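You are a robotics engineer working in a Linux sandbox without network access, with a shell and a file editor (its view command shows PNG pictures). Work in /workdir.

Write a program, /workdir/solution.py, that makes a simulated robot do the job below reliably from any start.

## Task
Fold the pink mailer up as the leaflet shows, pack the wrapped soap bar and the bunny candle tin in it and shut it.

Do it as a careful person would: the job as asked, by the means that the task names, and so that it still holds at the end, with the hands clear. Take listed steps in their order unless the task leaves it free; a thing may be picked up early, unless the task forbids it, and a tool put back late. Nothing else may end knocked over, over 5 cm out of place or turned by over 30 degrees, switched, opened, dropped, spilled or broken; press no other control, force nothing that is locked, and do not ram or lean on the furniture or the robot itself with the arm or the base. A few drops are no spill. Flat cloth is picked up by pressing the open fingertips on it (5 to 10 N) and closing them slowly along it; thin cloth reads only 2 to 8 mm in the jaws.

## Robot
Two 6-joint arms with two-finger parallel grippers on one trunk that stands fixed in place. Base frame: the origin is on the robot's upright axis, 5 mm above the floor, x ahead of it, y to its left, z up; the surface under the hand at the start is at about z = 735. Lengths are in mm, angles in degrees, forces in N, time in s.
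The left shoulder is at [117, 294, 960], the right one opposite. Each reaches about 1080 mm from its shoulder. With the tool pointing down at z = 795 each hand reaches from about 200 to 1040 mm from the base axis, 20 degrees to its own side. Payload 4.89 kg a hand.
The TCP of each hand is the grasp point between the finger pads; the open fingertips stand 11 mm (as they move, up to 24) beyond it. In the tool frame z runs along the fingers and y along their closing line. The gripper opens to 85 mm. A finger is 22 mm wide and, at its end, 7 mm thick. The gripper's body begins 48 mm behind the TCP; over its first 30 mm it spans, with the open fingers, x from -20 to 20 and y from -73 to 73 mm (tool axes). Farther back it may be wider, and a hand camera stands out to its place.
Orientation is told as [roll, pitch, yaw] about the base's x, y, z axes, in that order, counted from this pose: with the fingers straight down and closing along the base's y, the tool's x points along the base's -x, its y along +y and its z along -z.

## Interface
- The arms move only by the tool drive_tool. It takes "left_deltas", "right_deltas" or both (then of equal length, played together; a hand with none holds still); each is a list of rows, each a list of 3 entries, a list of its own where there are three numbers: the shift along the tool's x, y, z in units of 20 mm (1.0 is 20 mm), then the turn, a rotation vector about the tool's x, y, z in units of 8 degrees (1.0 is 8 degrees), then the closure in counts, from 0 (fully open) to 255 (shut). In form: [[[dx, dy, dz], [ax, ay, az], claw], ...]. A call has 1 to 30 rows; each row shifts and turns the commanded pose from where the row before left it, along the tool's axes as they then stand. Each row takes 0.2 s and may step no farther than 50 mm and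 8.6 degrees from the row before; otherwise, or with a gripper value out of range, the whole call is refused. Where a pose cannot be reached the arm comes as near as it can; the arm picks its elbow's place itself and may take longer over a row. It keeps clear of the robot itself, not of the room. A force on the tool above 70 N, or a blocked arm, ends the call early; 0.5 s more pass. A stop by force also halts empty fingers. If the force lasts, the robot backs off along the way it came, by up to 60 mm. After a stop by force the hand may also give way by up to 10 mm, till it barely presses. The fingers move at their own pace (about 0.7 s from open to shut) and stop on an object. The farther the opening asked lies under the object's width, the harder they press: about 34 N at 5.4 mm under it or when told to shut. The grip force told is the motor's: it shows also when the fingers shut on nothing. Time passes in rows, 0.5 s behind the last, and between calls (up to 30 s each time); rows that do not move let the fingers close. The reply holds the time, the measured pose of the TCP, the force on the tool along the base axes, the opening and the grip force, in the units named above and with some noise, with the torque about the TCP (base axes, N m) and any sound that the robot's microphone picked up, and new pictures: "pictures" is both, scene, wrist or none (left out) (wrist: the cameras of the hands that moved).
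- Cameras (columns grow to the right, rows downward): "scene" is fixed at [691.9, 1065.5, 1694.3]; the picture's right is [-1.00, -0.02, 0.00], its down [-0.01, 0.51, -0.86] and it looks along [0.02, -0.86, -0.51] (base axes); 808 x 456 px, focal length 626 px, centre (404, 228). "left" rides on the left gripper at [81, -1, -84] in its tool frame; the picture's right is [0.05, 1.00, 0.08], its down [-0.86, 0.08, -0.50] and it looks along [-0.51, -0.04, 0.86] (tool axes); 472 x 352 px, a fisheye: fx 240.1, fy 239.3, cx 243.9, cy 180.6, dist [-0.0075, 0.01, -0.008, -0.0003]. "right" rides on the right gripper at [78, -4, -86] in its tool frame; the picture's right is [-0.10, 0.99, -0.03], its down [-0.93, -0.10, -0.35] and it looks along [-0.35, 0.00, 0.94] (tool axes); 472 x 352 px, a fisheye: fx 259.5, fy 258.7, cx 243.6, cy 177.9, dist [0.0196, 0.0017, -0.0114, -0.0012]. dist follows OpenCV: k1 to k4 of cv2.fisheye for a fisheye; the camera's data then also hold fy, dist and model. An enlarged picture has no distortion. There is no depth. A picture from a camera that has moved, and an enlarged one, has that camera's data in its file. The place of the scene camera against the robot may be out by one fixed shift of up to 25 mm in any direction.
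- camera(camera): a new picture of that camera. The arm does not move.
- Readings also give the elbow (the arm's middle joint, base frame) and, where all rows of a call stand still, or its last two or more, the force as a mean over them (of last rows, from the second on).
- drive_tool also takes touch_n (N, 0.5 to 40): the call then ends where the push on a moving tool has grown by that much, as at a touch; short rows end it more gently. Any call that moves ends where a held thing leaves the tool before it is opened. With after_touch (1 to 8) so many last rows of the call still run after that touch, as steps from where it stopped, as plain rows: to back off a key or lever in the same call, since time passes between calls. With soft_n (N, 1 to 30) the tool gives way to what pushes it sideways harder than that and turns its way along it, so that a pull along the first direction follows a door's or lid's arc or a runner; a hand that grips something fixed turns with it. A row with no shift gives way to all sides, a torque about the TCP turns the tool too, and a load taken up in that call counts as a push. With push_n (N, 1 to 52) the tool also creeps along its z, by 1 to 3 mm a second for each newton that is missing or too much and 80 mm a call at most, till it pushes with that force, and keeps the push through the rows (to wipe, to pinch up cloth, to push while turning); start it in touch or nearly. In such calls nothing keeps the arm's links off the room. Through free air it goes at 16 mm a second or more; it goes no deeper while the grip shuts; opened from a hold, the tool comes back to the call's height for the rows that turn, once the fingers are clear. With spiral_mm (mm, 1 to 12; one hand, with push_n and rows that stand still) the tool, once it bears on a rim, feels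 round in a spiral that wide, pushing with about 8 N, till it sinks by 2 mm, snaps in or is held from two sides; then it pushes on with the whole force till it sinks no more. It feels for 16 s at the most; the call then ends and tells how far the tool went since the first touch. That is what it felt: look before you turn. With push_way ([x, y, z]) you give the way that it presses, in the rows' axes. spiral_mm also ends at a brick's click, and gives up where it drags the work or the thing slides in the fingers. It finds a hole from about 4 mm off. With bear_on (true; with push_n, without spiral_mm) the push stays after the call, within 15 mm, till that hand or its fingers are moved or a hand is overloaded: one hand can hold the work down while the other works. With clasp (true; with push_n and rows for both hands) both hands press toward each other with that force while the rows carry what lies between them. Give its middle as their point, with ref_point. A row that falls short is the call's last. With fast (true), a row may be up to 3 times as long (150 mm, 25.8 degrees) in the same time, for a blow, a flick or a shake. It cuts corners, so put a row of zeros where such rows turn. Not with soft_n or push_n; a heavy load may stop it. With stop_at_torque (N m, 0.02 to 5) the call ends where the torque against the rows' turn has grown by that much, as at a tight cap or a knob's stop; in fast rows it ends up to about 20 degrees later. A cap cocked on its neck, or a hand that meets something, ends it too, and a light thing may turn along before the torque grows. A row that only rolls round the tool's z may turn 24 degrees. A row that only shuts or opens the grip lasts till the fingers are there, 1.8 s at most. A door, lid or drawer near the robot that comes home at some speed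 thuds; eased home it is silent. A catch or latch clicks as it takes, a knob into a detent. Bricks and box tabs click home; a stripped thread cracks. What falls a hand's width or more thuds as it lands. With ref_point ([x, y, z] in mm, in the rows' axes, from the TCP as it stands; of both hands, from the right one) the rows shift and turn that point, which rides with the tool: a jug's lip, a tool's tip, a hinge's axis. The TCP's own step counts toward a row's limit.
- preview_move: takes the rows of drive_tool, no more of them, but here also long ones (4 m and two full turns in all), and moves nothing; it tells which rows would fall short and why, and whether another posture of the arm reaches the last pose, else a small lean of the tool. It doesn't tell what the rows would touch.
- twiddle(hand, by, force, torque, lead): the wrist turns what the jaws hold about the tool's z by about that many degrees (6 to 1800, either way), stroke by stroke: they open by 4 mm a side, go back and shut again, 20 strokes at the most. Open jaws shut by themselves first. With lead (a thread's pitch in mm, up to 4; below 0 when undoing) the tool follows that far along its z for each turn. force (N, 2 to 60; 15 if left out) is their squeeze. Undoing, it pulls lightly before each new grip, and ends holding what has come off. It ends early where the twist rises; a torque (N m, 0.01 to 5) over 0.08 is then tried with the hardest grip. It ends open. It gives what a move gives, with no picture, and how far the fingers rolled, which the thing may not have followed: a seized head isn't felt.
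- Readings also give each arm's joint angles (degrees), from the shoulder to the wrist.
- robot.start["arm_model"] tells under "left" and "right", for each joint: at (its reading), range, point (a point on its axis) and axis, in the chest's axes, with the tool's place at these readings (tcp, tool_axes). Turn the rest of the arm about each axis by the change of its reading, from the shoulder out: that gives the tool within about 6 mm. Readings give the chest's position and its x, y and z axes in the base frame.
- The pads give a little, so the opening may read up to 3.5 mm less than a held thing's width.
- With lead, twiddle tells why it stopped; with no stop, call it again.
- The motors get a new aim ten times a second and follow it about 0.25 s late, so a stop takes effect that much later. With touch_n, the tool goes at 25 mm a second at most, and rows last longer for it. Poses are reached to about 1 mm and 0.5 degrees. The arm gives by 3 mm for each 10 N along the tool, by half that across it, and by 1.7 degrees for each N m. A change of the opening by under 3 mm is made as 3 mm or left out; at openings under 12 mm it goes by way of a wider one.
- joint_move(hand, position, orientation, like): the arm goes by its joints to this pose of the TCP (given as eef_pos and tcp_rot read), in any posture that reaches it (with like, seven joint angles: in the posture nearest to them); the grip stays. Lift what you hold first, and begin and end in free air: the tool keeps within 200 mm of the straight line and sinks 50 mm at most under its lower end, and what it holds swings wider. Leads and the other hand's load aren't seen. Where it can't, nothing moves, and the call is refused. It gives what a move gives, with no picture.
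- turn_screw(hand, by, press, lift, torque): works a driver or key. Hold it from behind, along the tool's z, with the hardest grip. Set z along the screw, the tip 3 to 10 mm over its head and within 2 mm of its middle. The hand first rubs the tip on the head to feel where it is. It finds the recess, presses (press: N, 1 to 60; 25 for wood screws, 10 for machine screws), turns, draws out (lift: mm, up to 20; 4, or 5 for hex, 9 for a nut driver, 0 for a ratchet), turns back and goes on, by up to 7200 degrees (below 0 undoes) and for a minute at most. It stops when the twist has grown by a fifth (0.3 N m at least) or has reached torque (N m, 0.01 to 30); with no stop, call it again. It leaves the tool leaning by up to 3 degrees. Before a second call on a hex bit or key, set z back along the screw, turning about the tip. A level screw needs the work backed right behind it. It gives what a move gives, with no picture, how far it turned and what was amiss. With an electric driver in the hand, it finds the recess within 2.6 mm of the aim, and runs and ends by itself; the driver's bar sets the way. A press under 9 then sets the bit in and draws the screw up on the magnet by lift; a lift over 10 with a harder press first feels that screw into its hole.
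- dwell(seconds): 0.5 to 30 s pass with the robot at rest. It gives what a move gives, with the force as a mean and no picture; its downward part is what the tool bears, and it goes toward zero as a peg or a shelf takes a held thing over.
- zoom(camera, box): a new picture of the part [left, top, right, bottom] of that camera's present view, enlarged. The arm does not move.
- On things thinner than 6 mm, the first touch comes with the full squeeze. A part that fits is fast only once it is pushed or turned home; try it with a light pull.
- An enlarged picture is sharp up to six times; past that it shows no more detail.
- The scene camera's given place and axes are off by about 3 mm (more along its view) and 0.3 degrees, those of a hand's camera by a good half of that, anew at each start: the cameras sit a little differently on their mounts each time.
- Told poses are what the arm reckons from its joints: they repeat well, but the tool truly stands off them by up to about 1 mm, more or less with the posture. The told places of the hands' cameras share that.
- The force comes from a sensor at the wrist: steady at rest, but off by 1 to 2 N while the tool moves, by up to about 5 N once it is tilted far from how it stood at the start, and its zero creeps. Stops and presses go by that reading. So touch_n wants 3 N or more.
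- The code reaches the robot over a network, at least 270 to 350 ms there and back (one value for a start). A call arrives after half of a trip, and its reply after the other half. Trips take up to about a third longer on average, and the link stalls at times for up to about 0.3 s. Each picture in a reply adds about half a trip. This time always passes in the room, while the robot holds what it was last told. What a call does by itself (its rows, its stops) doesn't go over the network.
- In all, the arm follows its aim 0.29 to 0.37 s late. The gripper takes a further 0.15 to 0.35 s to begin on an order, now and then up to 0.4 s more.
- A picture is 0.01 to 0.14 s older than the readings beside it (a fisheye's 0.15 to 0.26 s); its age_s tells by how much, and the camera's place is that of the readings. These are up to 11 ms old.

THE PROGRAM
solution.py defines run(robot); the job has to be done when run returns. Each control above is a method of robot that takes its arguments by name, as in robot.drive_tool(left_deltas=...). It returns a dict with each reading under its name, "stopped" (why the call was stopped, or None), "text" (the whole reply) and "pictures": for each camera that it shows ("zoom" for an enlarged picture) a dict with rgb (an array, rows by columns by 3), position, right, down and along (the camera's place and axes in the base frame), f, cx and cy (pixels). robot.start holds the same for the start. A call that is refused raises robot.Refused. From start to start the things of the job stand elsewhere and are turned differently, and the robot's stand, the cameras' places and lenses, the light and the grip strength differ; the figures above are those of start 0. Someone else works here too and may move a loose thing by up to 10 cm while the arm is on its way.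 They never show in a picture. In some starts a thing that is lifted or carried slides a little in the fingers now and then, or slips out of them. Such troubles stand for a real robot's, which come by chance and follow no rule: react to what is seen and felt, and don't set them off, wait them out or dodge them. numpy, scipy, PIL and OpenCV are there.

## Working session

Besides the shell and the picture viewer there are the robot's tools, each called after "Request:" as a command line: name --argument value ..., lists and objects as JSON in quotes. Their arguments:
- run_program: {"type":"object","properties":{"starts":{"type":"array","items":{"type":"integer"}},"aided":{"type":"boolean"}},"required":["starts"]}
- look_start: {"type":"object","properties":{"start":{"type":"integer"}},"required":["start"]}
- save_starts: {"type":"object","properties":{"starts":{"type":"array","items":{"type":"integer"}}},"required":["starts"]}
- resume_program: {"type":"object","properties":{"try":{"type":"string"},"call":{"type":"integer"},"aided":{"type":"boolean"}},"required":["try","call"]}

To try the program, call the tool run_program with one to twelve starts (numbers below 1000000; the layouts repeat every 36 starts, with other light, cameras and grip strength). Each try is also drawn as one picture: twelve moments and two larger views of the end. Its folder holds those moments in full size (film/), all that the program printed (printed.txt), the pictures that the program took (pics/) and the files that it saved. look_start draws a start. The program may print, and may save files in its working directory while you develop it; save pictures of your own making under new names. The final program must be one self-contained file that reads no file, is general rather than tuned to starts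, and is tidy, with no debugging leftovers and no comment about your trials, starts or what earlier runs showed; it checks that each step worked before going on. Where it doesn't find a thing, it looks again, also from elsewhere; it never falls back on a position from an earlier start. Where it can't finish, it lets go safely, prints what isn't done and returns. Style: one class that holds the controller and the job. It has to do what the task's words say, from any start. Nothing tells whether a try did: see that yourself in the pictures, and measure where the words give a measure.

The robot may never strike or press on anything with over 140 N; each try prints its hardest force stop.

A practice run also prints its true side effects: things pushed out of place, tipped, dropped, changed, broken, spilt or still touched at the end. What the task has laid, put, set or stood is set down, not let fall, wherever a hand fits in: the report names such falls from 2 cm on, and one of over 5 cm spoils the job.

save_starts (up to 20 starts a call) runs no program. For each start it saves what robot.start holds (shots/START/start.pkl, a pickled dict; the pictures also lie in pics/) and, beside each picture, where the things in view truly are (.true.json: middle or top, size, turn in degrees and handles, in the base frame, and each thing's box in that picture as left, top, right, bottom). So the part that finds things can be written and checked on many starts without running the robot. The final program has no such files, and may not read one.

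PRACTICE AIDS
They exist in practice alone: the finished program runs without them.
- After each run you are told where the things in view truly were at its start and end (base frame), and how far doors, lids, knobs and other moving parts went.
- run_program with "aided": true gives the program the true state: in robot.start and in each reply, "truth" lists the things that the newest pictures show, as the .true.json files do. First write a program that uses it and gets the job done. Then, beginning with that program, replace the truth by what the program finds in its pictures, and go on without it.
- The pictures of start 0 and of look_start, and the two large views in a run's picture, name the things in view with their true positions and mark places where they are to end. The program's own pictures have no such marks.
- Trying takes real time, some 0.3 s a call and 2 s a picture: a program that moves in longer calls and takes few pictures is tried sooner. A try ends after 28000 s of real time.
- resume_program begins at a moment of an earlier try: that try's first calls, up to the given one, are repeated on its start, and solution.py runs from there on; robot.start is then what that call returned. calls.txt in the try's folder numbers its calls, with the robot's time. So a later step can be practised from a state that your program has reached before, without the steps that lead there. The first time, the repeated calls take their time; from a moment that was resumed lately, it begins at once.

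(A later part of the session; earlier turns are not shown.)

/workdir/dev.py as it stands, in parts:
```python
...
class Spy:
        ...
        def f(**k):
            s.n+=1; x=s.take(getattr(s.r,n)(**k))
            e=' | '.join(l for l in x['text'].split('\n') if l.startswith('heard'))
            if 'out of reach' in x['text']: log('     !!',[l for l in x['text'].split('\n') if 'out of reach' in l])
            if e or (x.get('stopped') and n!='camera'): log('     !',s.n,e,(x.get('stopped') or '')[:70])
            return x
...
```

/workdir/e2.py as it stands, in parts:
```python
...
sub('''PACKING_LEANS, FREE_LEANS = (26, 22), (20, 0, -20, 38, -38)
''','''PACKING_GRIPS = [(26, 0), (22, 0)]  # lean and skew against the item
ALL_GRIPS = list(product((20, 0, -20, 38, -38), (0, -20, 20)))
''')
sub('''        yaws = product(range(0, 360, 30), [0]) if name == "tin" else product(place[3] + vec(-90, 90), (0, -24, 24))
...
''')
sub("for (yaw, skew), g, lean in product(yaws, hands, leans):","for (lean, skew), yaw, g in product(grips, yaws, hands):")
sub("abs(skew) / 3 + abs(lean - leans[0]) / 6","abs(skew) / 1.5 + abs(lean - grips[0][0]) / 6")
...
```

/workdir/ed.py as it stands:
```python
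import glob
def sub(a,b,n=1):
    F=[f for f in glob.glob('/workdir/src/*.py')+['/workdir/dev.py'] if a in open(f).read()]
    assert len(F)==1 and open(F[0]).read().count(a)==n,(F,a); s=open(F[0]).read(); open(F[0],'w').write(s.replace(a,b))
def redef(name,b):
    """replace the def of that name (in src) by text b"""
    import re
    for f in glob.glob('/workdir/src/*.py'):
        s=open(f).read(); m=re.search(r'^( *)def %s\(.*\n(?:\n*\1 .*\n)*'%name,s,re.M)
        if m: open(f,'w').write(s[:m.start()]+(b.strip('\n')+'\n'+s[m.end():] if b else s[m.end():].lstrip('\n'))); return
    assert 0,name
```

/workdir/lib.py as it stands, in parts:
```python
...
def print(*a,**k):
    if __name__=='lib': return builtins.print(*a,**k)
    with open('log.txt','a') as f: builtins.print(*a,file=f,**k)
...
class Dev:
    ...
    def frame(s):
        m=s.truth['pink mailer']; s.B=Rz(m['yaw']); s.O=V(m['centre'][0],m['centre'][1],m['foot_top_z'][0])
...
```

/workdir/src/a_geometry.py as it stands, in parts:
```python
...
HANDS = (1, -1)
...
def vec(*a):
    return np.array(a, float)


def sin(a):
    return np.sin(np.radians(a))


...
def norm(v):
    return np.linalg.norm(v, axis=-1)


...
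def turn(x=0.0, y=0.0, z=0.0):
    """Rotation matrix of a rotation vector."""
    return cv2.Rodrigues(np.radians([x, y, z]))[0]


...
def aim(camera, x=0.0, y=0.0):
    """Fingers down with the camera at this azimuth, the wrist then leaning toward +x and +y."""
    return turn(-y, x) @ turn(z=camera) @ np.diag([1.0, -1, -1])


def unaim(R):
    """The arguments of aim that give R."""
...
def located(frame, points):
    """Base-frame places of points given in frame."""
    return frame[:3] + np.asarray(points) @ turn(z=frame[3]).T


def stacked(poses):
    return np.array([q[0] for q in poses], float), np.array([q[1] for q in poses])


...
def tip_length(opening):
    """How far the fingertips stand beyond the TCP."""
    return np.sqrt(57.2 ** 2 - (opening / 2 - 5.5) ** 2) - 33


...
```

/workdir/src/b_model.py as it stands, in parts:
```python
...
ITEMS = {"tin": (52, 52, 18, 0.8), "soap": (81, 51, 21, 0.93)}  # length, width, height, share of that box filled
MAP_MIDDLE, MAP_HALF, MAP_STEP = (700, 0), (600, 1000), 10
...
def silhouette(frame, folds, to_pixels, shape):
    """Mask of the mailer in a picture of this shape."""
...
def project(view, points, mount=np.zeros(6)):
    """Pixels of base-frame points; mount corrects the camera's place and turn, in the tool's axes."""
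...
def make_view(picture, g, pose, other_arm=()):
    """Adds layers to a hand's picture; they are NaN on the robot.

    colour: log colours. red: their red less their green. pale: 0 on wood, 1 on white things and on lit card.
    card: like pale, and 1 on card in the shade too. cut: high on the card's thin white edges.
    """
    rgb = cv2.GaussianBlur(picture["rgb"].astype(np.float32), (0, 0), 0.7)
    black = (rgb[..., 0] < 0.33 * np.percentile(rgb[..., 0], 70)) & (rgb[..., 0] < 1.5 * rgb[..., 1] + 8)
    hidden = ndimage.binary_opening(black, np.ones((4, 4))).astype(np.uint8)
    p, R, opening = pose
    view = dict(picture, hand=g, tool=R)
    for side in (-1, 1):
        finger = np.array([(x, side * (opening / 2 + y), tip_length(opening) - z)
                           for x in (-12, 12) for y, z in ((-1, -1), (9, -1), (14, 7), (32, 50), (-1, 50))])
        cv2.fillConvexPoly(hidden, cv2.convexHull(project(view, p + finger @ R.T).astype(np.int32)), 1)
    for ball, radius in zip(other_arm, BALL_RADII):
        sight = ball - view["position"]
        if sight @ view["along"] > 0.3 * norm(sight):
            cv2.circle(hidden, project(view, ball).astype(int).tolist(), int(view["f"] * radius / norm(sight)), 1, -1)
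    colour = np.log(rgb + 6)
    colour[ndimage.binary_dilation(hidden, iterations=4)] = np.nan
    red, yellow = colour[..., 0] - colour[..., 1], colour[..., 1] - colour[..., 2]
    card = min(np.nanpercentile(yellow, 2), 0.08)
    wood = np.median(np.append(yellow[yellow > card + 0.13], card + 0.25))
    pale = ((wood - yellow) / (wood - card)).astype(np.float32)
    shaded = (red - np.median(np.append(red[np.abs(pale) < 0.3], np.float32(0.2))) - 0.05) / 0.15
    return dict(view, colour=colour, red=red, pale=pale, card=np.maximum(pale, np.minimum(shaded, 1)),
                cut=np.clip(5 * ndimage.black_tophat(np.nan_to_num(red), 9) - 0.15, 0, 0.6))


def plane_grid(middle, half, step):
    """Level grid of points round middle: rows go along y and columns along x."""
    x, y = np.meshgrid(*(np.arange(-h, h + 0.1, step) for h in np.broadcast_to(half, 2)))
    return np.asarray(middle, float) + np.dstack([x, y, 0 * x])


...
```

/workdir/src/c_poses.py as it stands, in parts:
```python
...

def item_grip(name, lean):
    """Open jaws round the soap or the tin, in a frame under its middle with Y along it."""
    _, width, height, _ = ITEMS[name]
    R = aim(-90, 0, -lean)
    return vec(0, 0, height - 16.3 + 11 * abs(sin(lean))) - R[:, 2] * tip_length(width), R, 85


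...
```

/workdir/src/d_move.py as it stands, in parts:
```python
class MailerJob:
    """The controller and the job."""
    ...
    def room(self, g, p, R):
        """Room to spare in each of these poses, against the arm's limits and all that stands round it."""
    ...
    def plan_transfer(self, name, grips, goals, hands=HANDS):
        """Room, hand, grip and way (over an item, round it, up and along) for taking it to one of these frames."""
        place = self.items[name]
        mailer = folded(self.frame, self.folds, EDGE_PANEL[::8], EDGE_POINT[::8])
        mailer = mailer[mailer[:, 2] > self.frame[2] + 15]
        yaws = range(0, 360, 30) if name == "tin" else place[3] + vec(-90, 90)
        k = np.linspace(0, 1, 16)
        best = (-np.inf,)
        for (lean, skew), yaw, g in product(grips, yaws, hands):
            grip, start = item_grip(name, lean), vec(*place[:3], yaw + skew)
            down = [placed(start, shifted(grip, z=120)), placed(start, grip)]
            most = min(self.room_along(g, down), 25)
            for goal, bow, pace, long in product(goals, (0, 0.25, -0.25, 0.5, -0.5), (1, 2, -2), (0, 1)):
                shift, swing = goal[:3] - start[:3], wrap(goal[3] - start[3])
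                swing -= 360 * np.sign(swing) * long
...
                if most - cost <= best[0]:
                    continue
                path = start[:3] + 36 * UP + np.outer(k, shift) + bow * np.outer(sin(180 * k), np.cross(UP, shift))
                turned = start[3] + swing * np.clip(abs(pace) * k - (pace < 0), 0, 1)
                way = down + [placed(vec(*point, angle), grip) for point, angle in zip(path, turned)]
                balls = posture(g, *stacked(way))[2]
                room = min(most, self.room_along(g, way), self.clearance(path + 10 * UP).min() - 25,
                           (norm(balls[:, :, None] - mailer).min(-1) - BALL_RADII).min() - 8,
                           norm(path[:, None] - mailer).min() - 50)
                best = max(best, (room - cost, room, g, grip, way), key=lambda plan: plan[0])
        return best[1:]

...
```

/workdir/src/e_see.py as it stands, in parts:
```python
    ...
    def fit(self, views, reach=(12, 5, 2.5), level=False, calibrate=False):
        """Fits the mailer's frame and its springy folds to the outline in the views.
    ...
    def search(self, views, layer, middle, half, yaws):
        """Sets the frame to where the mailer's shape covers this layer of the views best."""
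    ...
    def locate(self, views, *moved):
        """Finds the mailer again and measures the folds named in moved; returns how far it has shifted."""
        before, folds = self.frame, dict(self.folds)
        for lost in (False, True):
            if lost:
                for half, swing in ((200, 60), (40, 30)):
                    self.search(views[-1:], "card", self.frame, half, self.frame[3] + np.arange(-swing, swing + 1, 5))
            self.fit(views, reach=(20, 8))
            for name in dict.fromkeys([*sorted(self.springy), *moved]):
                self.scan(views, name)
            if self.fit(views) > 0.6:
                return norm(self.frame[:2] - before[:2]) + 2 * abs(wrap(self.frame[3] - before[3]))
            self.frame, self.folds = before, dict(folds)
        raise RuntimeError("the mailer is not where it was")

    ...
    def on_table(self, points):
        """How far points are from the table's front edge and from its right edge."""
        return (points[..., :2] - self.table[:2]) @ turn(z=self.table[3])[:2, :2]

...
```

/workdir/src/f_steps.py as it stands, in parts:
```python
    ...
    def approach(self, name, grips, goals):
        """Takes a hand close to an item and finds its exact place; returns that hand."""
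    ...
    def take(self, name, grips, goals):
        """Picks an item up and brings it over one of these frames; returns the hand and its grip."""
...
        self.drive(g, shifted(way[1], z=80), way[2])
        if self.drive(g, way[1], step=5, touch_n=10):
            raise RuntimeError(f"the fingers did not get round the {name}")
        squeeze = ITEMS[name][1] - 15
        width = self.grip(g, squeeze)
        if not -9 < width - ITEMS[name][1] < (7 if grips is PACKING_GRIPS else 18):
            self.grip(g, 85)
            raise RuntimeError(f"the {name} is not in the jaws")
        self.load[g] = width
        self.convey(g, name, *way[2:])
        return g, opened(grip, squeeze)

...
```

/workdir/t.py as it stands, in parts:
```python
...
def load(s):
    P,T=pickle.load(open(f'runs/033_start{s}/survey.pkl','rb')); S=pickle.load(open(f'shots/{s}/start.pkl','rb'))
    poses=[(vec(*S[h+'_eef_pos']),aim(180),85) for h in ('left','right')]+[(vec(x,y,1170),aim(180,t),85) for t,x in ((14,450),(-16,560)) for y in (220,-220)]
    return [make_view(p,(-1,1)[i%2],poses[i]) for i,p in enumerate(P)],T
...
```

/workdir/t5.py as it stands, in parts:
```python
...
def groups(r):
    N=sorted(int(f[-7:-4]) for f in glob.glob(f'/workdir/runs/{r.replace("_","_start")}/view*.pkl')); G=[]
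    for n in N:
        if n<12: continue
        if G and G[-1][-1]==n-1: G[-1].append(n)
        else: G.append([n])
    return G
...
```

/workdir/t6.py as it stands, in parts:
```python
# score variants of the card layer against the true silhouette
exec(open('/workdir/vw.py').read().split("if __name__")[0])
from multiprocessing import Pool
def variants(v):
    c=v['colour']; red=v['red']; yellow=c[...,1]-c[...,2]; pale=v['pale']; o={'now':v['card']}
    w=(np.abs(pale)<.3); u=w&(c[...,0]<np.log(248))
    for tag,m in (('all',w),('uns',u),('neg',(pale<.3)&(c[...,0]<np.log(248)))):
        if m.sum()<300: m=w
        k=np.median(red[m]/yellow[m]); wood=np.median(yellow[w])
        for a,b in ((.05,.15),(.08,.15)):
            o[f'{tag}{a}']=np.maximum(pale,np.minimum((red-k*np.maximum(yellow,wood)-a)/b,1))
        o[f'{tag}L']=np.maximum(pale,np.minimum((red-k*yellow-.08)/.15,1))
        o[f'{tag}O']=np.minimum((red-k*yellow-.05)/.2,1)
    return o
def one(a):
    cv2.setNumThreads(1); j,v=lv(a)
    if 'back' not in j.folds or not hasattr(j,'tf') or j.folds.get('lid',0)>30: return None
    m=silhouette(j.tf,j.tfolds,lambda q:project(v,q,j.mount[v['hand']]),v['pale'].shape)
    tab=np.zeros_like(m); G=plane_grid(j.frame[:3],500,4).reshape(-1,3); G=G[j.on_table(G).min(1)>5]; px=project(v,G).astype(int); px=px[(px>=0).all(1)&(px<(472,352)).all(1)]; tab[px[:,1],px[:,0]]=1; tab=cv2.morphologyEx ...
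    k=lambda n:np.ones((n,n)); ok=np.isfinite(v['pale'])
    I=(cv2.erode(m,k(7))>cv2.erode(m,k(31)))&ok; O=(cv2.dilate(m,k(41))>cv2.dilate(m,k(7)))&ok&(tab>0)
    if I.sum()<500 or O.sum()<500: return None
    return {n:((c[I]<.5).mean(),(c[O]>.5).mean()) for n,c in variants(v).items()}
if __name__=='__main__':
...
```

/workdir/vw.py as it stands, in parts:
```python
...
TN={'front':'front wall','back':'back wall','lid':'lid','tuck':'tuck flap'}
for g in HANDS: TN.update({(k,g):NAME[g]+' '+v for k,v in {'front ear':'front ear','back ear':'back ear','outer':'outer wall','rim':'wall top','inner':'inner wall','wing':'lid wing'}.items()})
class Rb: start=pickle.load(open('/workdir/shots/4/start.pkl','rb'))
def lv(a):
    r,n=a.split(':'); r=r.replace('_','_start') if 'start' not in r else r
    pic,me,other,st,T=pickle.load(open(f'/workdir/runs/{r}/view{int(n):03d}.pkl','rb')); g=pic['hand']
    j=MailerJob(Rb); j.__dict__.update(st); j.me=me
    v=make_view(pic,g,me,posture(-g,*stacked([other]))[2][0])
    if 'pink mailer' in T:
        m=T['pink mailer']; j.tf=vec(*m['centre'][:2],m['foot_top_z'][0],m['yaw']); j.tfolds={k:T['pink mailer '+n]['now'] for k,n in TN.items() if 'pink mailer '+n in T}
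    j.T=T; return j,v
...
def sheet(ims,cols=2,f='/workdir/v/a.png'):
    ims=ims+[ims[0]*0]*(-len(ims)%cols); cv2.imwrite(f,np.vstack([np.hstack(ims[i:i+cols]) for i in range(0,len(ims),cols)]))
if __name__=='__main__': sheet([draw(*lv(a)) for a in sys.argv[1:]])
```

View /workdir/v/a.png

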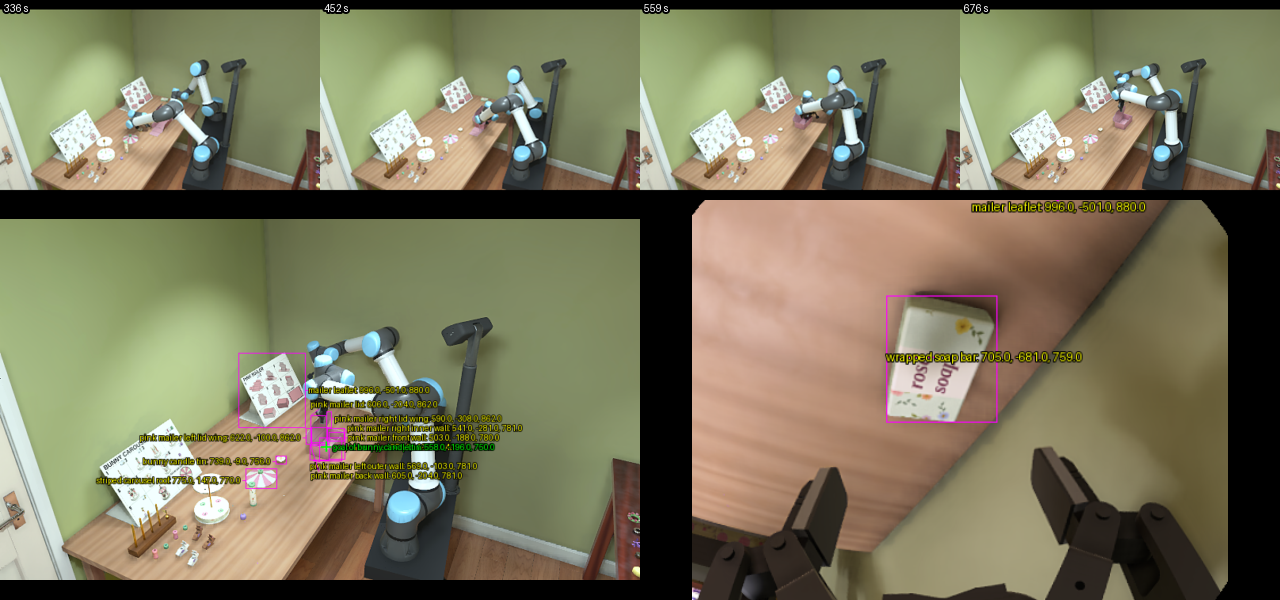

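```bash
cd /workdir && export OMP_NUM_THREADS=1 OPENBLAS_NUM_THREADS=1; cat > t7.py <<'E'
exec(open('/workdir/vw.py').read().split("if __name__")[0])
ims=[]
for a in sys.argv[1:]:
    r,i=a.split('/'); N=sorted(int(f[-7:-4]) for f in glob.glob(f'runs/{r.replace("_","_start")}/view*')); N=[n for n in N if n+1 in N and lv(f'{r}:{n}')[0].folds.get(('back ear',1),0)>50]
    j,v=lv(f'{r}:{N[0]+int(i)}')
    m=silhouette(j.tf,j.tfolds,lambda q:project(v,q,j.mount[v['hand']]),v['pale'].shape)
    tab=np.zeros_like(m); G=plane_grid(j.frame[:3],500,4).reshape(-1,3); G=G[j.on_table(G).min(1)>5]; px=project(v,G).astype(int); px=px[(px>=0).all(1)&(px<(472,352)).all(1)]; tab[px[:,1],px[:,0]]=1; tab=cv2.morphologyEx(tab,cv2.MORPH_CLOSE,np.ones((9,9)))
    k=lambda n:np.ones((n,n)); ok=np.isfinite(v['pale'])
    I=(cv2.erode(m,k(7))>0)&ok; O=(cv2.dilate(m,k(61))>cv2.dilate(m,k(9)))&ok&(tab>0); y=v['colour'][...,1]-v['colour'][...,2]
    H=lambda M:np.clip(np.log1p(np.histogram2d(-v['red'][M],y[M],100,[[-1,.1],[-.3,.9]])[0])*80,0,255)
    im=cv2.resize(np.dstack([H(O)*0,H(O),H(I)]).astype(np.uint8),(240,220),interpolation=0); im[200]=im[:,60]=90; cv2.putText(im,a,(70,14),0,.5,(255,255,255)); ims.append(np.vstack([im,cv2.resize(v['rgb'][:,:,::-1],(240,180),interpolation=cv2.INTER_AREA)]))
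sheet(ims,6)
E
python3 t7.py 045_17/0 045_17/1 045_14/0 045_14/1 045_5/1 045_19/0
```

```text
(no output)
```

View /workdir/v/a.png

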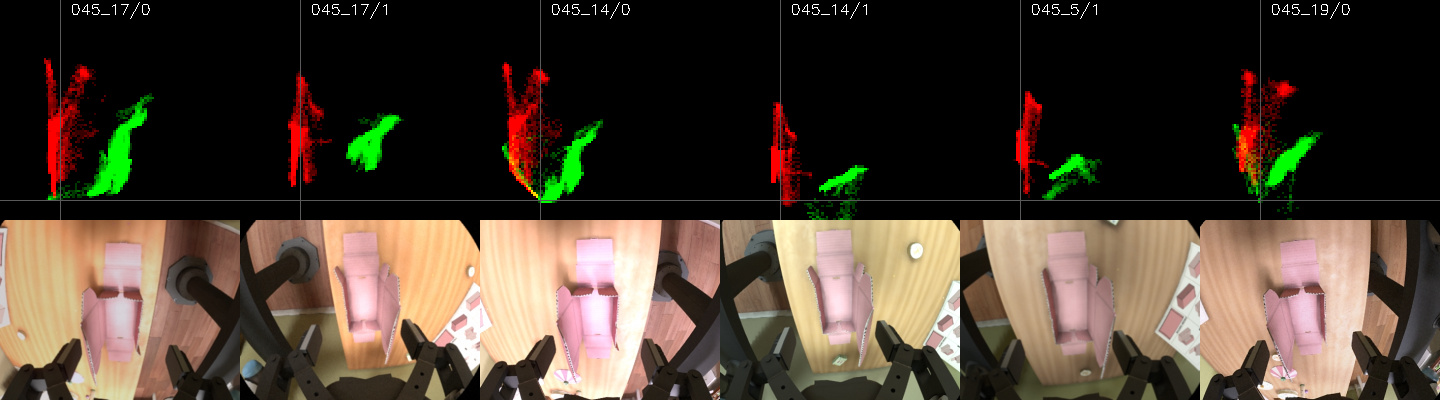

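```bash
cd /workdir && export OMP_NUM_THREADS=1 OPENBLAS_NUM_THREADS=1; python3 - <<'E'
s=open('t6.py').read(); a=s.index("    w=(np.abs(pale)<.3)"); b=s.index("    return o")
s=s[:a]+'''    card=min(np.nanpercentile(yellow,2),.08); w=yellow>card+.13; wood=np.median(yellow[w])
    for k in (.35,.5,.7):
        u=yellow-k*red; uw=np.median(u[np.abs(pale)<.3])
        o[f'{k}s']=np.maximum(pale,(uw-u)/(wood-card))
        o[f'{k}s+']=np.maximum(pale,(uw-u)/(wood-card+.08))
        o[f'{k}.3']=np.maximum(pale,(uw-u)/.3)
    o['pale']=pale
'''+s[b:]
s=s.replace("&(tab>0)","&(tab>0)&(v['pale']<.5)").replace("(c[I]<.5).mean(),(c[O]>.5).mean()","(c[I]<.6).mean(),(c[O]>.5).mean()")
open('t6.py','w').write(s)
E
python3 t6.py 2>&1 | tail -30
```

```text
                 now   0.35s  0.35s+  0.35.3    0.5s   0.5s+   0.5.3    0.7s   0.7s+   0.7.3    pale
044_start1     1/1    26/0    27/0    26/0    25/0    27/0    24/0     8/0    22/0     4/0    27/0  
042_start10    1/0    27/0    31/0    24/7    20/0    28/0     5/4     1/1    14/0     0/2    41/0  
044_start2     0/0     0/2     5/0     0/47    0/1     0/0     0/47    0/0     0/0     0/47   24/0  
044_start7     0/0     4/1    20/0     0/38    0/0     3/0     0/37    0/0     0/0     0/36   27/0  
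042_start8     3/0    29/0    31/0    29/0    26/0    30/0    24/0     2/0    16/0     1/0    33/0  
044_start11    5/2    30/0    32/0    31/0    29/0    31/0    30/0    26/0    30/0    27/0    35/0  
044_start3     0/0     0/0     0/0     0/40    0/0     0/0     0/39    0/0     0/0     0/39   27/0  
045_start5     8/0    29/0    36/0    35/0    28/0    34/0    30/0    27/0    29/0    29/0    38/0  
044_start6     4/3    23/0    24/0    20/0    21/0    23/0    13/0     8/0    21/0     1/0    25/0  
044_start9     1/0    15/0    30/0     0/0     1/0    14/0     0/0     0/0     1/0     0/0    35/0  
045_start12    1/0    26/0    29/0    26/2    23/0    27/0    18/1     5/0    19/0     1/0    30/0  
045_start14    0/25    0/0     1/0     0/0     0/0     0/0     0/0     0/0     0/0     0/0     6/0  
045_start15    3/0    33/0    33/0    30/0    30/0    33/0    20/0    10/0    30/0     1/0    34/0  
045_start17    0/26    0/0     0/0     0/0     0/0     0/0     0/0     0/0     0/0     0/3     4/0  
045_start19    4/0    24/0    33/0    25/0    20/0    27/0    21/0    18/0    21/0    18/0    35/0  
```

```bash
cd /workdir && export OMP_NUM_THREADS=1 OPENBLAS_NUM_THREADS=1; sed -i "s/folds.get(('back ear',1),0)>50/folds.get(('wing',-1),0)>50 or n+1 in N and n>215 and r=='045_19'/" t7.py; python3 t7.py 044_11/0 044_11/1 045_5/0 045_5/1 045_15/0 045_19/1
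```

```text
(no output)
```

View /workdir/v/a.png

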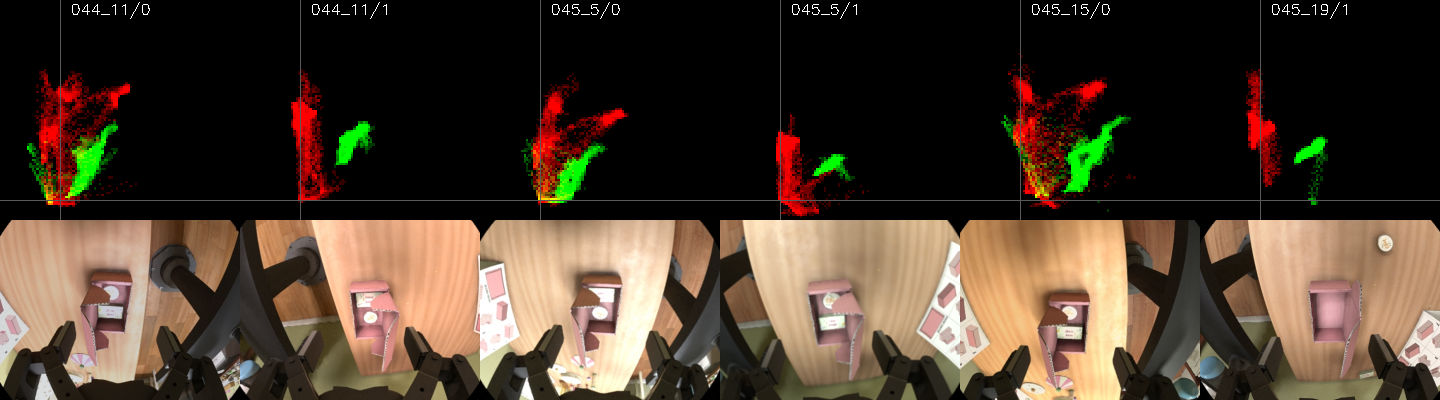

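```bash
cd /workdir && export OMP_NUM_THREADS=1 OPENBLAS_NUM_THREADS=1; python3 - <<'E'
s=open('t6.py').read(); a=s.index("    return {n:(")
s=s[:a]+'''    c=v['colour']; red=v['red']; y=c[...,1]-c[...,2]; p=v['pale']; G=c[...,1]; w=p<.3; w&=G>np.median(G[w])-.35
    F=np.dstack([red,y,G-np.median(G[w])]+[red*0+q for q in (np.median(red[w]),np.percentile(red[w],90),np.median(y[w]),1)]+[p])
    r=np.random.default_rng(0); return F[I][r.integers(I.sum(),size=400)],F[O][r.integers(O.sum(),size=400)]
if __name__=='__main__':
    R={d.split('start')[1]:d for d in sorted(glob.glob('runs/04[2-9]_start*')) if len(glob.glob(d+'/view*'))>25}; D={}
    with Pool(os.cpu_count()) as P:
        for k,d in R.items():
            r=[x for x in P.map(one,[d[5:]+':'+f[-7:-4] for f in glob.glob(d+'/view*')]) if x]
            if r: D[k]=np.array(r)
    pickle.dump(D,open('col.pkl','wb'))
'''
open('t8.py','w').write(s)
E
python3 t8.py; cat > t9.py <<'E'
import pickle,numpy as np
from scipy.optimize import minimize
np.set_printoptions(precision=2,suppress=True)
D=pickle.load(open('col.pkl','rb')); A=np.concatenate(list(D.values())); I=A[:,0].reshape(-1,8); O=A[:,1].reshape(-1,8); I=I[I[:,7]<.5]
for use in ([0,1,2,3,4,5,6],[0,1,2,4,6],[0,2,4,6],[0,4,6],[0,1,4,5,6],[0,1,2,3,6]):
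    f=lambda w:np.mean(np.log1p(np.logaddexp(0,-I[:,use]@w)))+2*np.mean(np.log1p(np.logaddexp(0,O[:,use]@w)))+1e-6*w@w
    w=minimize(f,np.zeros(len(use))).x; print(use,w/w[0],w[0].round())
    print('   ',*('%s:%d/%d'%(k,100*np.percentile(((X[:,0][...,use]@w<0)&(X[:,0,:,7]<.5)).mean(1),90),100*np.percentile((X[:,1][...,use]@w>0).mean(1),90)) for k,X in D.items()))
E
python3 t9.py
```

```text
[0, 1, 2, 3, 4, 5, 6] [ 1.   -1.04 -0.28 -0.24 -0.97  0.4  -0.  ] 40.0
    1:0/1 10:0/2 2:0/0 7:0/0 8:0/2 11:1/5 3:0/0 5:0/3 6:0/1 9:0/0 12:0/1 14:0/2 15:0/0 17:0/1 19:0/2
[0, 1, 2, 4, 6] [ 1.   -1.03 -0.32 -1.12  0.05] 36.0
    1:0/0 10:0/1 2:0/0 7:0/0 8:0/1 11:0/6 3:0/0 5:1/4 6:0/2 9:0/0 12:0/0 14:0/2 15:0/0 17:0/1 19:0/3
[0, 2, 4, 6] [ 1.   -0.24 -0.81 -0.26] 40.0
    1:0/1 10:0/1 2:0/3 7:0/2 8:1/0 11:2/3 3:0/0 5:4/1 6:2/4 9:0/1 12:0/0 14:0/1 15:1/2 17:0/7 19:2/0
[0, 4, 6] [ 1.   -0.93 -0.09] 66.0
    1:1/0 10:0/0 2:0/0 7:0/0 8:1/0 11:3/0 3:0/0 5:3/0 6:2/3 9:0/0 12:0/0 14:0/1 15:2/1 17:0/3 19:2/0
[0, 1, 4, 5, 6] [ 1.   -0.68 -0.96  0.3   0.02] 67.0
    1:0/0 10:0/0 2:0/0 7:0/0 8:1/0 11:2/0 3:0/0 5:1/0 6:0/0 9:0/0 12:0/0 14:0/0 15:1/0 17:0/0 19:0/0
[0, 1, 2, 3, 6] [ 1.   -1.01 -0.44 -0.96 -0.1 ] 32.0
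    1:0/1 10:0/1 2:0/0 7:0/0 8:0/1 11:0/7 3:0/0 5:1/3 6:0/3 9:0/0 12:0/0 14:0/10 15:0/0 17:0/3 19:0/3
```

```bash
cd /workdir && cat > e3.py <<'E'
from ed import *
sub('''    shaded = (red - np.median(np.append(red[np.abs(pale) < 0.3], np.float32(0.2))) - 0.05) / 0.15
''','''    bright = colour[..., 1] > np.median(np.append(colour[pale < 0.3, 1], 5)) - 0.35
    reddest_wood = np.percentile(np.append(red[(pale < 0.3) & bright], 0.3), 90)
    shaded = ((red - 0.96 * reddest_wood - 0.68 * yellow + 0.3 * wood + 0.095) / 0.15).astype(np.float32)
''')
sub('''            if self.fit(views) > 0.6:
''','''            if self.fit(views, reach=(12, 5, 2.5 if self.mount[1].any() else 5)) > 0.6:
''')
redef('item_grip','''
def item_grip(name, lean, tip=0):
    """Open jaws round the soap or the tin, in a frame under its middle with Y along it."""
    _, width, height, _ = ITEMS[name]
    R = turn(y=tip) @ aim(-90, 0, -lean)
    lowest = 1.5 + 32 * abs(sin(tip)) if tip else height - 16.3
    return vec(0, 0, lowest + 11 * abs(sin(lean))) - R[:, 2] * tip_length(width), R, 85
''')
sub('''PACKING_GRIPS = [(26, 0), (22, 0)]  # lean and skew against the item
ALL_GRIPS = list(product((20, 0, -20, 38, -38), (0, -20, 20)))
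''','''PACKING_GRIPS = [(26, 0, 0), (22, 0, 0)]  # lean along the item, tip across it, skew against it
ALL_GRIPS = [*product((20, 0, -20, 38, -38), [0], (0, -20, 20)), *product((0, 20, -20), (-11, 11), [0])]
''')
sub("for (lean, skew), yaw, g in","for (lean, tip, skew), yaw, g in")
sub("item_grip(name, lean), vec","item_grip(name, lean, tip), vec")
sub('''                cost = abs(skew) / 1.5 + abs(lean - grips[0][0]) / 6 + abs(swing) / 25 + norm(shift) / 50 + 6 * abs(bow)
''','''                cost = (abs(tip) + abs(skew) / 1.5 + abs(lean - grips[0][0]) / 6
                        + abs(swing) / 25 + norm(shift) / 50 + 6 * abs(bow))
''')
sub('''        _, g, grip, way = self.plan_transfer(name, grips, goals, [self.approach(name, grips, goals)])
''','''        room, g, grip, way = self.plan_transfer(name, grips, goals, [self.approach(name, grips, goals)])
        if room < -10:
            raise RuntimeError(f"there is no room to take the {name}")
''')
E
python3 e3.py; export OMP_NUM_THREADS=1 OPENBLAS_NUM_THREADS=1; cat > t10.py <<'E'
exec(open('/workdir/vw.py').read().split("if __name__")[0])
import time
j=MailerJob(Rb); j.__dict__.update(pickle.load(open('runs/045_start19/state10.pkl','rb'))[0]); solid=np.arange(0,700,MAP_STEP)[:,None,None]<j.heights; solid[0,0,0]=True; j.distances=(ndimage.distance_transform_edt(~solid)-.5)*MAP_STEP
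gates=[vec(*located(j.frame,(215*s,-10,0)),j.frame[3]) for s in HANDS]; t=time.time(); r=j.plan_transfer('soap',ALL_GRIPS,gates); print(j.on_table(j.items['soap']),r[:2],unaim(r[2][1]),time.time()-t, j.room(1,*stacked(r[3]))[0])
E
python3 t10.py; nproc; python3 t5.py 045_13 045_16 045_14 045_17 045_19 045_5 044_11 044_2 045_15 > t5.out; wc -l t5.out; python3 - <<'E'
import re
for l in open('/workdir/t5.out'):
    q=float(re.search(r'q([\d.]+)',l)[1]); e=[abs(float(x)) for x in re.search(r' e(\S+)',l)[1].split(',')]
    bad=[m[0] for m in re.finditer(r'>?\w+:(-?\d+)/(-?\d+)',l) if abs(int(m[1])-int(m[2]))>12]
    if q<.75 or max(e)>3 or bad or 'LOST' in l: print(' '.join(l.split()[:4]),'LOST'*('LOST' in l),*bad)
E
```

```text
[428.3  87.7] (np.float64(-2.8144605390223276), 1) [-91.9  10.5 -20.1] 0.07607769966125488 [ -2.8  -2.8  -2.8  23.8  47.8  68.7  86.4 100.8 112.1 120.5 126.2 129.8 131.7 132.4 130.3 112.4  98.4  88.5]
1
219 t5.out
045_13:22 n1 q0.95 e0.4,-0.7,-0.0  rfe:-18/-54
045_13:25 n1 q0.95 e0.3,-5.2,0.3 
045_13:33 n4 q0.83 e-1.8,-3.8,0.0 
045_13:44 n1 q0.94 e-1.5,-7.7,-0.0 
045_13:51 n4 q0.84 e-2.0,-3.5,0.4 
045_13:62 n1 q0.91 e-1.4,-6.9,0.6 
045_13:69 n2 q0.81 e-1.9,-3.5,-0.3 
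045_16:13 n1 q0.99 e-4.7,-2.3,-0.0 
045_16:22 n1 q0.99 e-4.4,-2.5,-0.1  rfe:-18/-52
045_16:25 n1 q0.96 e-2.7,4.3,-0.0 
045_16:44 n1 q0.99 e2.7,-3.5,0.2 
045_16:59 n2 q0.92 e-3.1,-1.5,0.2 
045_16:62 n1 q1.00 e2.2,-3.6,0.2 
045_14:23 n1 q0.98 e0.8,1.6,-0.0  rfe:-18/-47
045_14:65 n1 q0.95 e1.2,-4.4,-0.5 
045_14:80 n1 q0.94 e0.9,-4.4,0.2 
045_14:101 n1 q1.00 e-0.1,-1.9,0.2  >tk:36/76
045_17:23 n1 q0.98 e-1.6,2.4,-0.1  rfe:-18/-51
045_17:63 n1 q0.93 e0.3,-0.9,-0.2  >tk:33/75
045_19:37 n1 q0.97 e3.6,1.4,-0.0 
045_19:49 n1 q0.99 e0.8,3.3,0.3 
045_19:51 n1 q1.00 e-3.5,3.0,0.3 
045_19:53 n1 q0.98 e-4.2,-2.9,0.3 
045_19:74 n1 q0.95 e-0.9,-0.1,-0.4  >tk:36/73
045_19:205 n2 q0.73 e-0.3,-0.5,-0.0 
045_5:14 n1 q0.99 e-3.8,-1.9,0.4 
045_5:23 n1 q0.93 e-3.9,-2.5,0.3  >ft:117/88
045_5:26 n1 q0.93 e0.1,3.6,0.3 
045_5:33 n2 q0.92 e-1.3,-3.1,-0.4 
045_5:37 n1 q0.94 e-0.5,3.9,-0.1 
045_5:39 n1 q0.99 e-4.2,-0.2,-0.2 
045_5:41 n1 q0.99 e0.6,-5.3,-0.2 
045_5:44 n1 q0.99 e3.2,-0.8,-0.3 
045_5:46 n1 q1.00 e1.3,-3.9,-0.3 
045_5:62 n1 q0.95 e0.0,0.3,-0.0  >tk:36/74
045_5:187 n2 q0.73 e1.0,-0.7,-0.1 
044_11:14 n1 q1.00 e-3.6,1.1,-0.2 
044_11:23 n1 q0.95 e-4.1,1.1,-0.1  lfe:-18/-34
044_11:27 n1 q0.96 e-0.4,-5.7,-0.2 
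044_11:35 n2 q0.98 e-2.6,-4.0,-0.0 
044_11:39 n1 q0.95 e-0.5,4.5,0.1 
044_11:41 n1 q1.00 e-6.8,1.5,0.1 
044_11:43 n1 q0.96 e-3.2,-5.5,0.1 
044_11:64 n1 q0.93 e-1.3,-0.3,0.1  >tk:33/76
044_2:23 n1 q0.93 e1.2,-1.5,0.4  lfe:-18/-50
044_2:45 n1 q0.98 e0.9,-3.8,0.4 
044_2:63 n1 q0.96 e0.3,0.1,0.8  >tk:36/76
045_15:22 n1 q1.00 e-2.3,0.9,0.2  rfe:-18/-45
045_15:27 n1 q0.93 e3.6,2.3,0.2 
045_15:48 n1 q1.00 e0.8,3.9,0.3 
045_15:50 n1 q1.00 e-3.5,2.7,0.2 
045_15:73 n1 q1.00 e0.0,-0.3,0.8  >tk:33/74
045_15:203 n2 q0.73 e0.4,-1.5,-0.2 
```

```bash
cd /workdir && ls && wc -l src/* && cat mk && cat S && cat L && cat dev.py | head -120
```

```text
L
L2
S
__pycache__
col.pkl
dev.py
dry.py
e1.py
e10.py
e11.py
e12.py
e13.py
e14.py
e15.py
e16.py
e2.py
e3.py
e4.py
e5.py
e6.py
e7.py
e8.py
e9.py
ed.py
exp1.py
geo.py
last
lay.py
lib.py
mk
model.py
mont.py
ov.py
pics
prim.py
r2.py
r3.py
rect.py
runs
shots
solution.py
src
start0
t.py
t1.py
t10.py
t2.py
t3.py
t4.py
t5.out
t5.py
t6.py
t7.py
t8.py
t9.py
top.py
v
vw.py
  188 src/a_geometry.py
  217 src/b_model.py
  144 src/c_poses.py
  305 src/d_move.py
  197 src/e_see.py
  427 src/f_steps.py
 1478 total
#!/usr/bin/env python3
# mk [last [rundir first]]   (env RETRY=1: use the retry loop);  mk final
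import sys,glob,zlib,os,py_compile
a=sys.argv[1:]; s=''.join(open(f).read() for f in sorted(glob.glob('/workdir/src/*.py')))
if a!=['final']:
    s+=open('/workdir/dev.py').read()+f'LAST={a[0] if a else 99};FIRST={a[2] if len(a)>1 else 0};RETRY={os.environ.get("RETRY",0)};TRUTH={os.environ.get("TRUTH",0)}\n'
    if len(a)>1:
        b=open(f'/workdir/runs/{a[1]}/state{a[2]}.pkl','rb').read(); s+=f'STATE={zlib.compress(b)}\n'
        import pickle; print('resume',a[1],'call',pickle.loads(b)[1])
open('/workdir/solution.py','w').write(s); py_compile.compile('/workdir/solution.py',doraise=True)
#!/bin/bash
# S run : one summary per start
for d in /workdir/runs/$1_start*; do echo "## ${d##*/} $(grep -m1 '  spot' $d/log.txt | sed 's/  */ /g')"; grep -E '^FAIL|^END|Error' $d/log.txt | sed 's/RuntimeError//; s/  */ /g' | cut -c1-200; done
#!/bin/bash
# L start [from-step [grep]] : log of the newest run of that start, without uneventful lines
d=$(ls -d /workdir/runs/*_start$1 | tail -1); echo "## $d"; sed -n "/^== ${2:-}/,\$p" $d/log.txt | grep -vE '^#[0-9]+ [a-z_]+:[0-9]+ ([rl] e\[[-0-3 ]*\] F\[ ?(-?[0-5] *){3}\] o[0-9]+ )+ *$' | grep -E "${3:-.}" | sed 's/  */ /g; s/\[ /[/g' | cut -c1-230

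# ---- dev wrapper
import pickle,traceback,os,time,zlib
np.set_printoptions(precision=1,suppress=True,linewidth=220)
def log(*a):
    with open('log.txt','a') as f: print(*a,file=f)
def short(n): return n[0]+n[-1] if isinstance(n,str) else 'lr'[n[1]>0]+''.join(w[0] for w in n[0].split())
class Spy:
    def __init__(s,r): s.r=r; s.n=0; s.start=r.start; s.Refused=r.Refused; s.truth={}; s.take(r.start); s.t=0; s.said={}
    def take(s,x):
        s.fresh={t['name']:t for t in x.get('truth') or []}; s.truth.update(s.fresh); s.t=x.get('time',getattr(s,'t',0)); return x
    def __getattr__(s,n):
        def f(**k):
            s.n+=1; x=s.take(getattr(s.r,n)(**k))
            e=' | '.join(l for l in x['text'].split('\n') if l.startswith('heard'))
            if 'out of reach' in x['text']: log('     !!',[l for l in x['text'].split('\n') if 'out of reach' in l])
            if e or (x.get('stopped') and n!='camera'): log('     !',s.n,e,(x.get('stopped') or '')[:70])
            return x
        return f
class Dev(MailerJob):
    attempt=0
    def tr(s,all=False):
        o=[]; R=s.robot
        for n,t in sorted(R.fresh.items()):
            if 'now' in t and 'mailer' in n:
                if abs(t['now']-R.said.get(n,0))>1.5 or all and abs(t['now'])>1.5: o.append(''.join(w[0] for w in n.split()[2:])+'=%.0f'%t['now']); R.said[n]=t['now']
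            elif n in('pink mailer','wrapped soap bar','bunny candle tin'):
                v=vec(*t['centre'],t['yaw'],t['tilt'])
                if np.abs(v-R.said.get(n,0)).max()>1.5 or all and n[0]=='p': o.append('%s@%s y%.1f t%d'%(n[0].upper(),s.local(v[:3]),wrap(t['yaw']-s.frame[3]),t['tilt'])); R.said[n]=v
        return ' '.join(o)
    def play(s,ways,rest=0,**k):
        n=max(map(len,ways.values())); W={g:(ways.get(g,[s.pose[g]])+ways.get(g,[s.pose[g]])[-1:]*n)[:n] for g in HANDS}; w=''
        gap=arm_gap(*(posture(g,*stacked(W[g]))[2] for g in HANDS)).min()
        if gap<8: w+=' GAP%d'%gap
        if s.distances is not None:
            for g in ways:
                r=s.room(g,*stacked(W[g]))[0].min()
                if r<0: w+=' ROOM%d'%r
        try: return super().play(ways,rest,**k)
        finally:
            B=turn(z=s.frame[3]); fn=[f for f in traceback.extract_stack() if f.name not in('play','drive','move','travel')][-1]
            log(f'#{s.robot.n} {fn.name}:{fn.lineno}',*(f'{NAME[g][0]} e{((s.measured(g)[0]-s.pose[g][0])@B).round().astype(int)} F{(s.force(g)@B).round().astype(int)} o{s.measured(g)[2]:.0f}' for g in ways),s.tr(),w)
    def photo(s,g):
        v=super().photo(g); n=s.robot.n
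        pickle.dump((dict({k:x for k,x in v.items() if k not in('colour','pale')}),s.measured(g),s.measured(-g),s.state(),s.robot.truth),open(f'view{n:03d}.pkl','wb')); return v
    def scan(s,views,n):
        super().scan(views,n); log('   scan',short(n),s.folds[n])
    def fit(s,views,*a,**k):
        q=super().fit(views,*a,**k); free=s.springy
        if k.get('reach')!=(20,8): log(f'   fit#{s.robot.n} n{len(views)} q{q:.2f}',' '.join('%s:%.0f'%(short(n),s.folds[n]) for n in sorted(free,key=short)),'|',s.tr(True),*(s.mount.values() if k.get('calibrate') else ()))
        return q
    def state(s): return {k:v for k,v in s.__dict__.items() if k not in('robot','reading','distances')}
    def steps(s):
        for i,(text,f,a) in enumerate(super().steps()):
            if FIRST<=i<LAST:
                def step(i=i,f=f,text=text):
                    log(f'== {i} {text} #{s.attempt} call {s.robot.n} t{s.robot.t:.0f} cpu{time.process_time():.0f}',s.frame)
                    if not os.path.exists(f'state{i}.pkl'): pickle.dump((s.state(),s.robot.n),open(f'state{i}.pkl','wb'))
                    try: f()
                    except Exception as e:
                        log('FAIL',i,repr(e) if isinstance(e,RuntimeError) else traceback.format_exc())
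                        pickle.dump((s.state(),s.robot.n),open(f'fail{s.robot.n}.pkl','wb'))
                        if s.attempt>=RETRY: raise Quit
                        raise
                yield text,step,a
    def plan_transfer(s,*a):
        r=super().plan_transfer(*a); log('   plan',a[0],s.items[a[0]],'room%d g%d'%r[:2],unaim(r[3][1][1]),s.local(r[3][-1][0])); return r
    def plan_spot(s):
        q=super().plan_spot(); log('   spot %d'%q,s.spot,s.on_table(s.spot),s.lid_hand); return q
    def contents(s,g):
        c=super().contents(g); log('   contents',len(c),*((c.min(0),c.max(0)) if len(c) else ())); return c
class Quit(Exception): pass
def run(robot):
    j=Dev(Spy(robot))
    if FIRST:
        d,j.robot.n=pickle.loads(zlib.decompress(STATE)); j.__dict__.update(d)
        solid=np.arange(0,700,MAP_STEP)[:,None,None]<j.heights; solid[0,0,0]=True; j.distances=(ndimage.distance_transform_edt(~solid)-.5)*MAP_STEP
    try: j.work()
    except Quit: pass
    finally: log('END t%.0f'%j.robot.t,j.tr(True))
```

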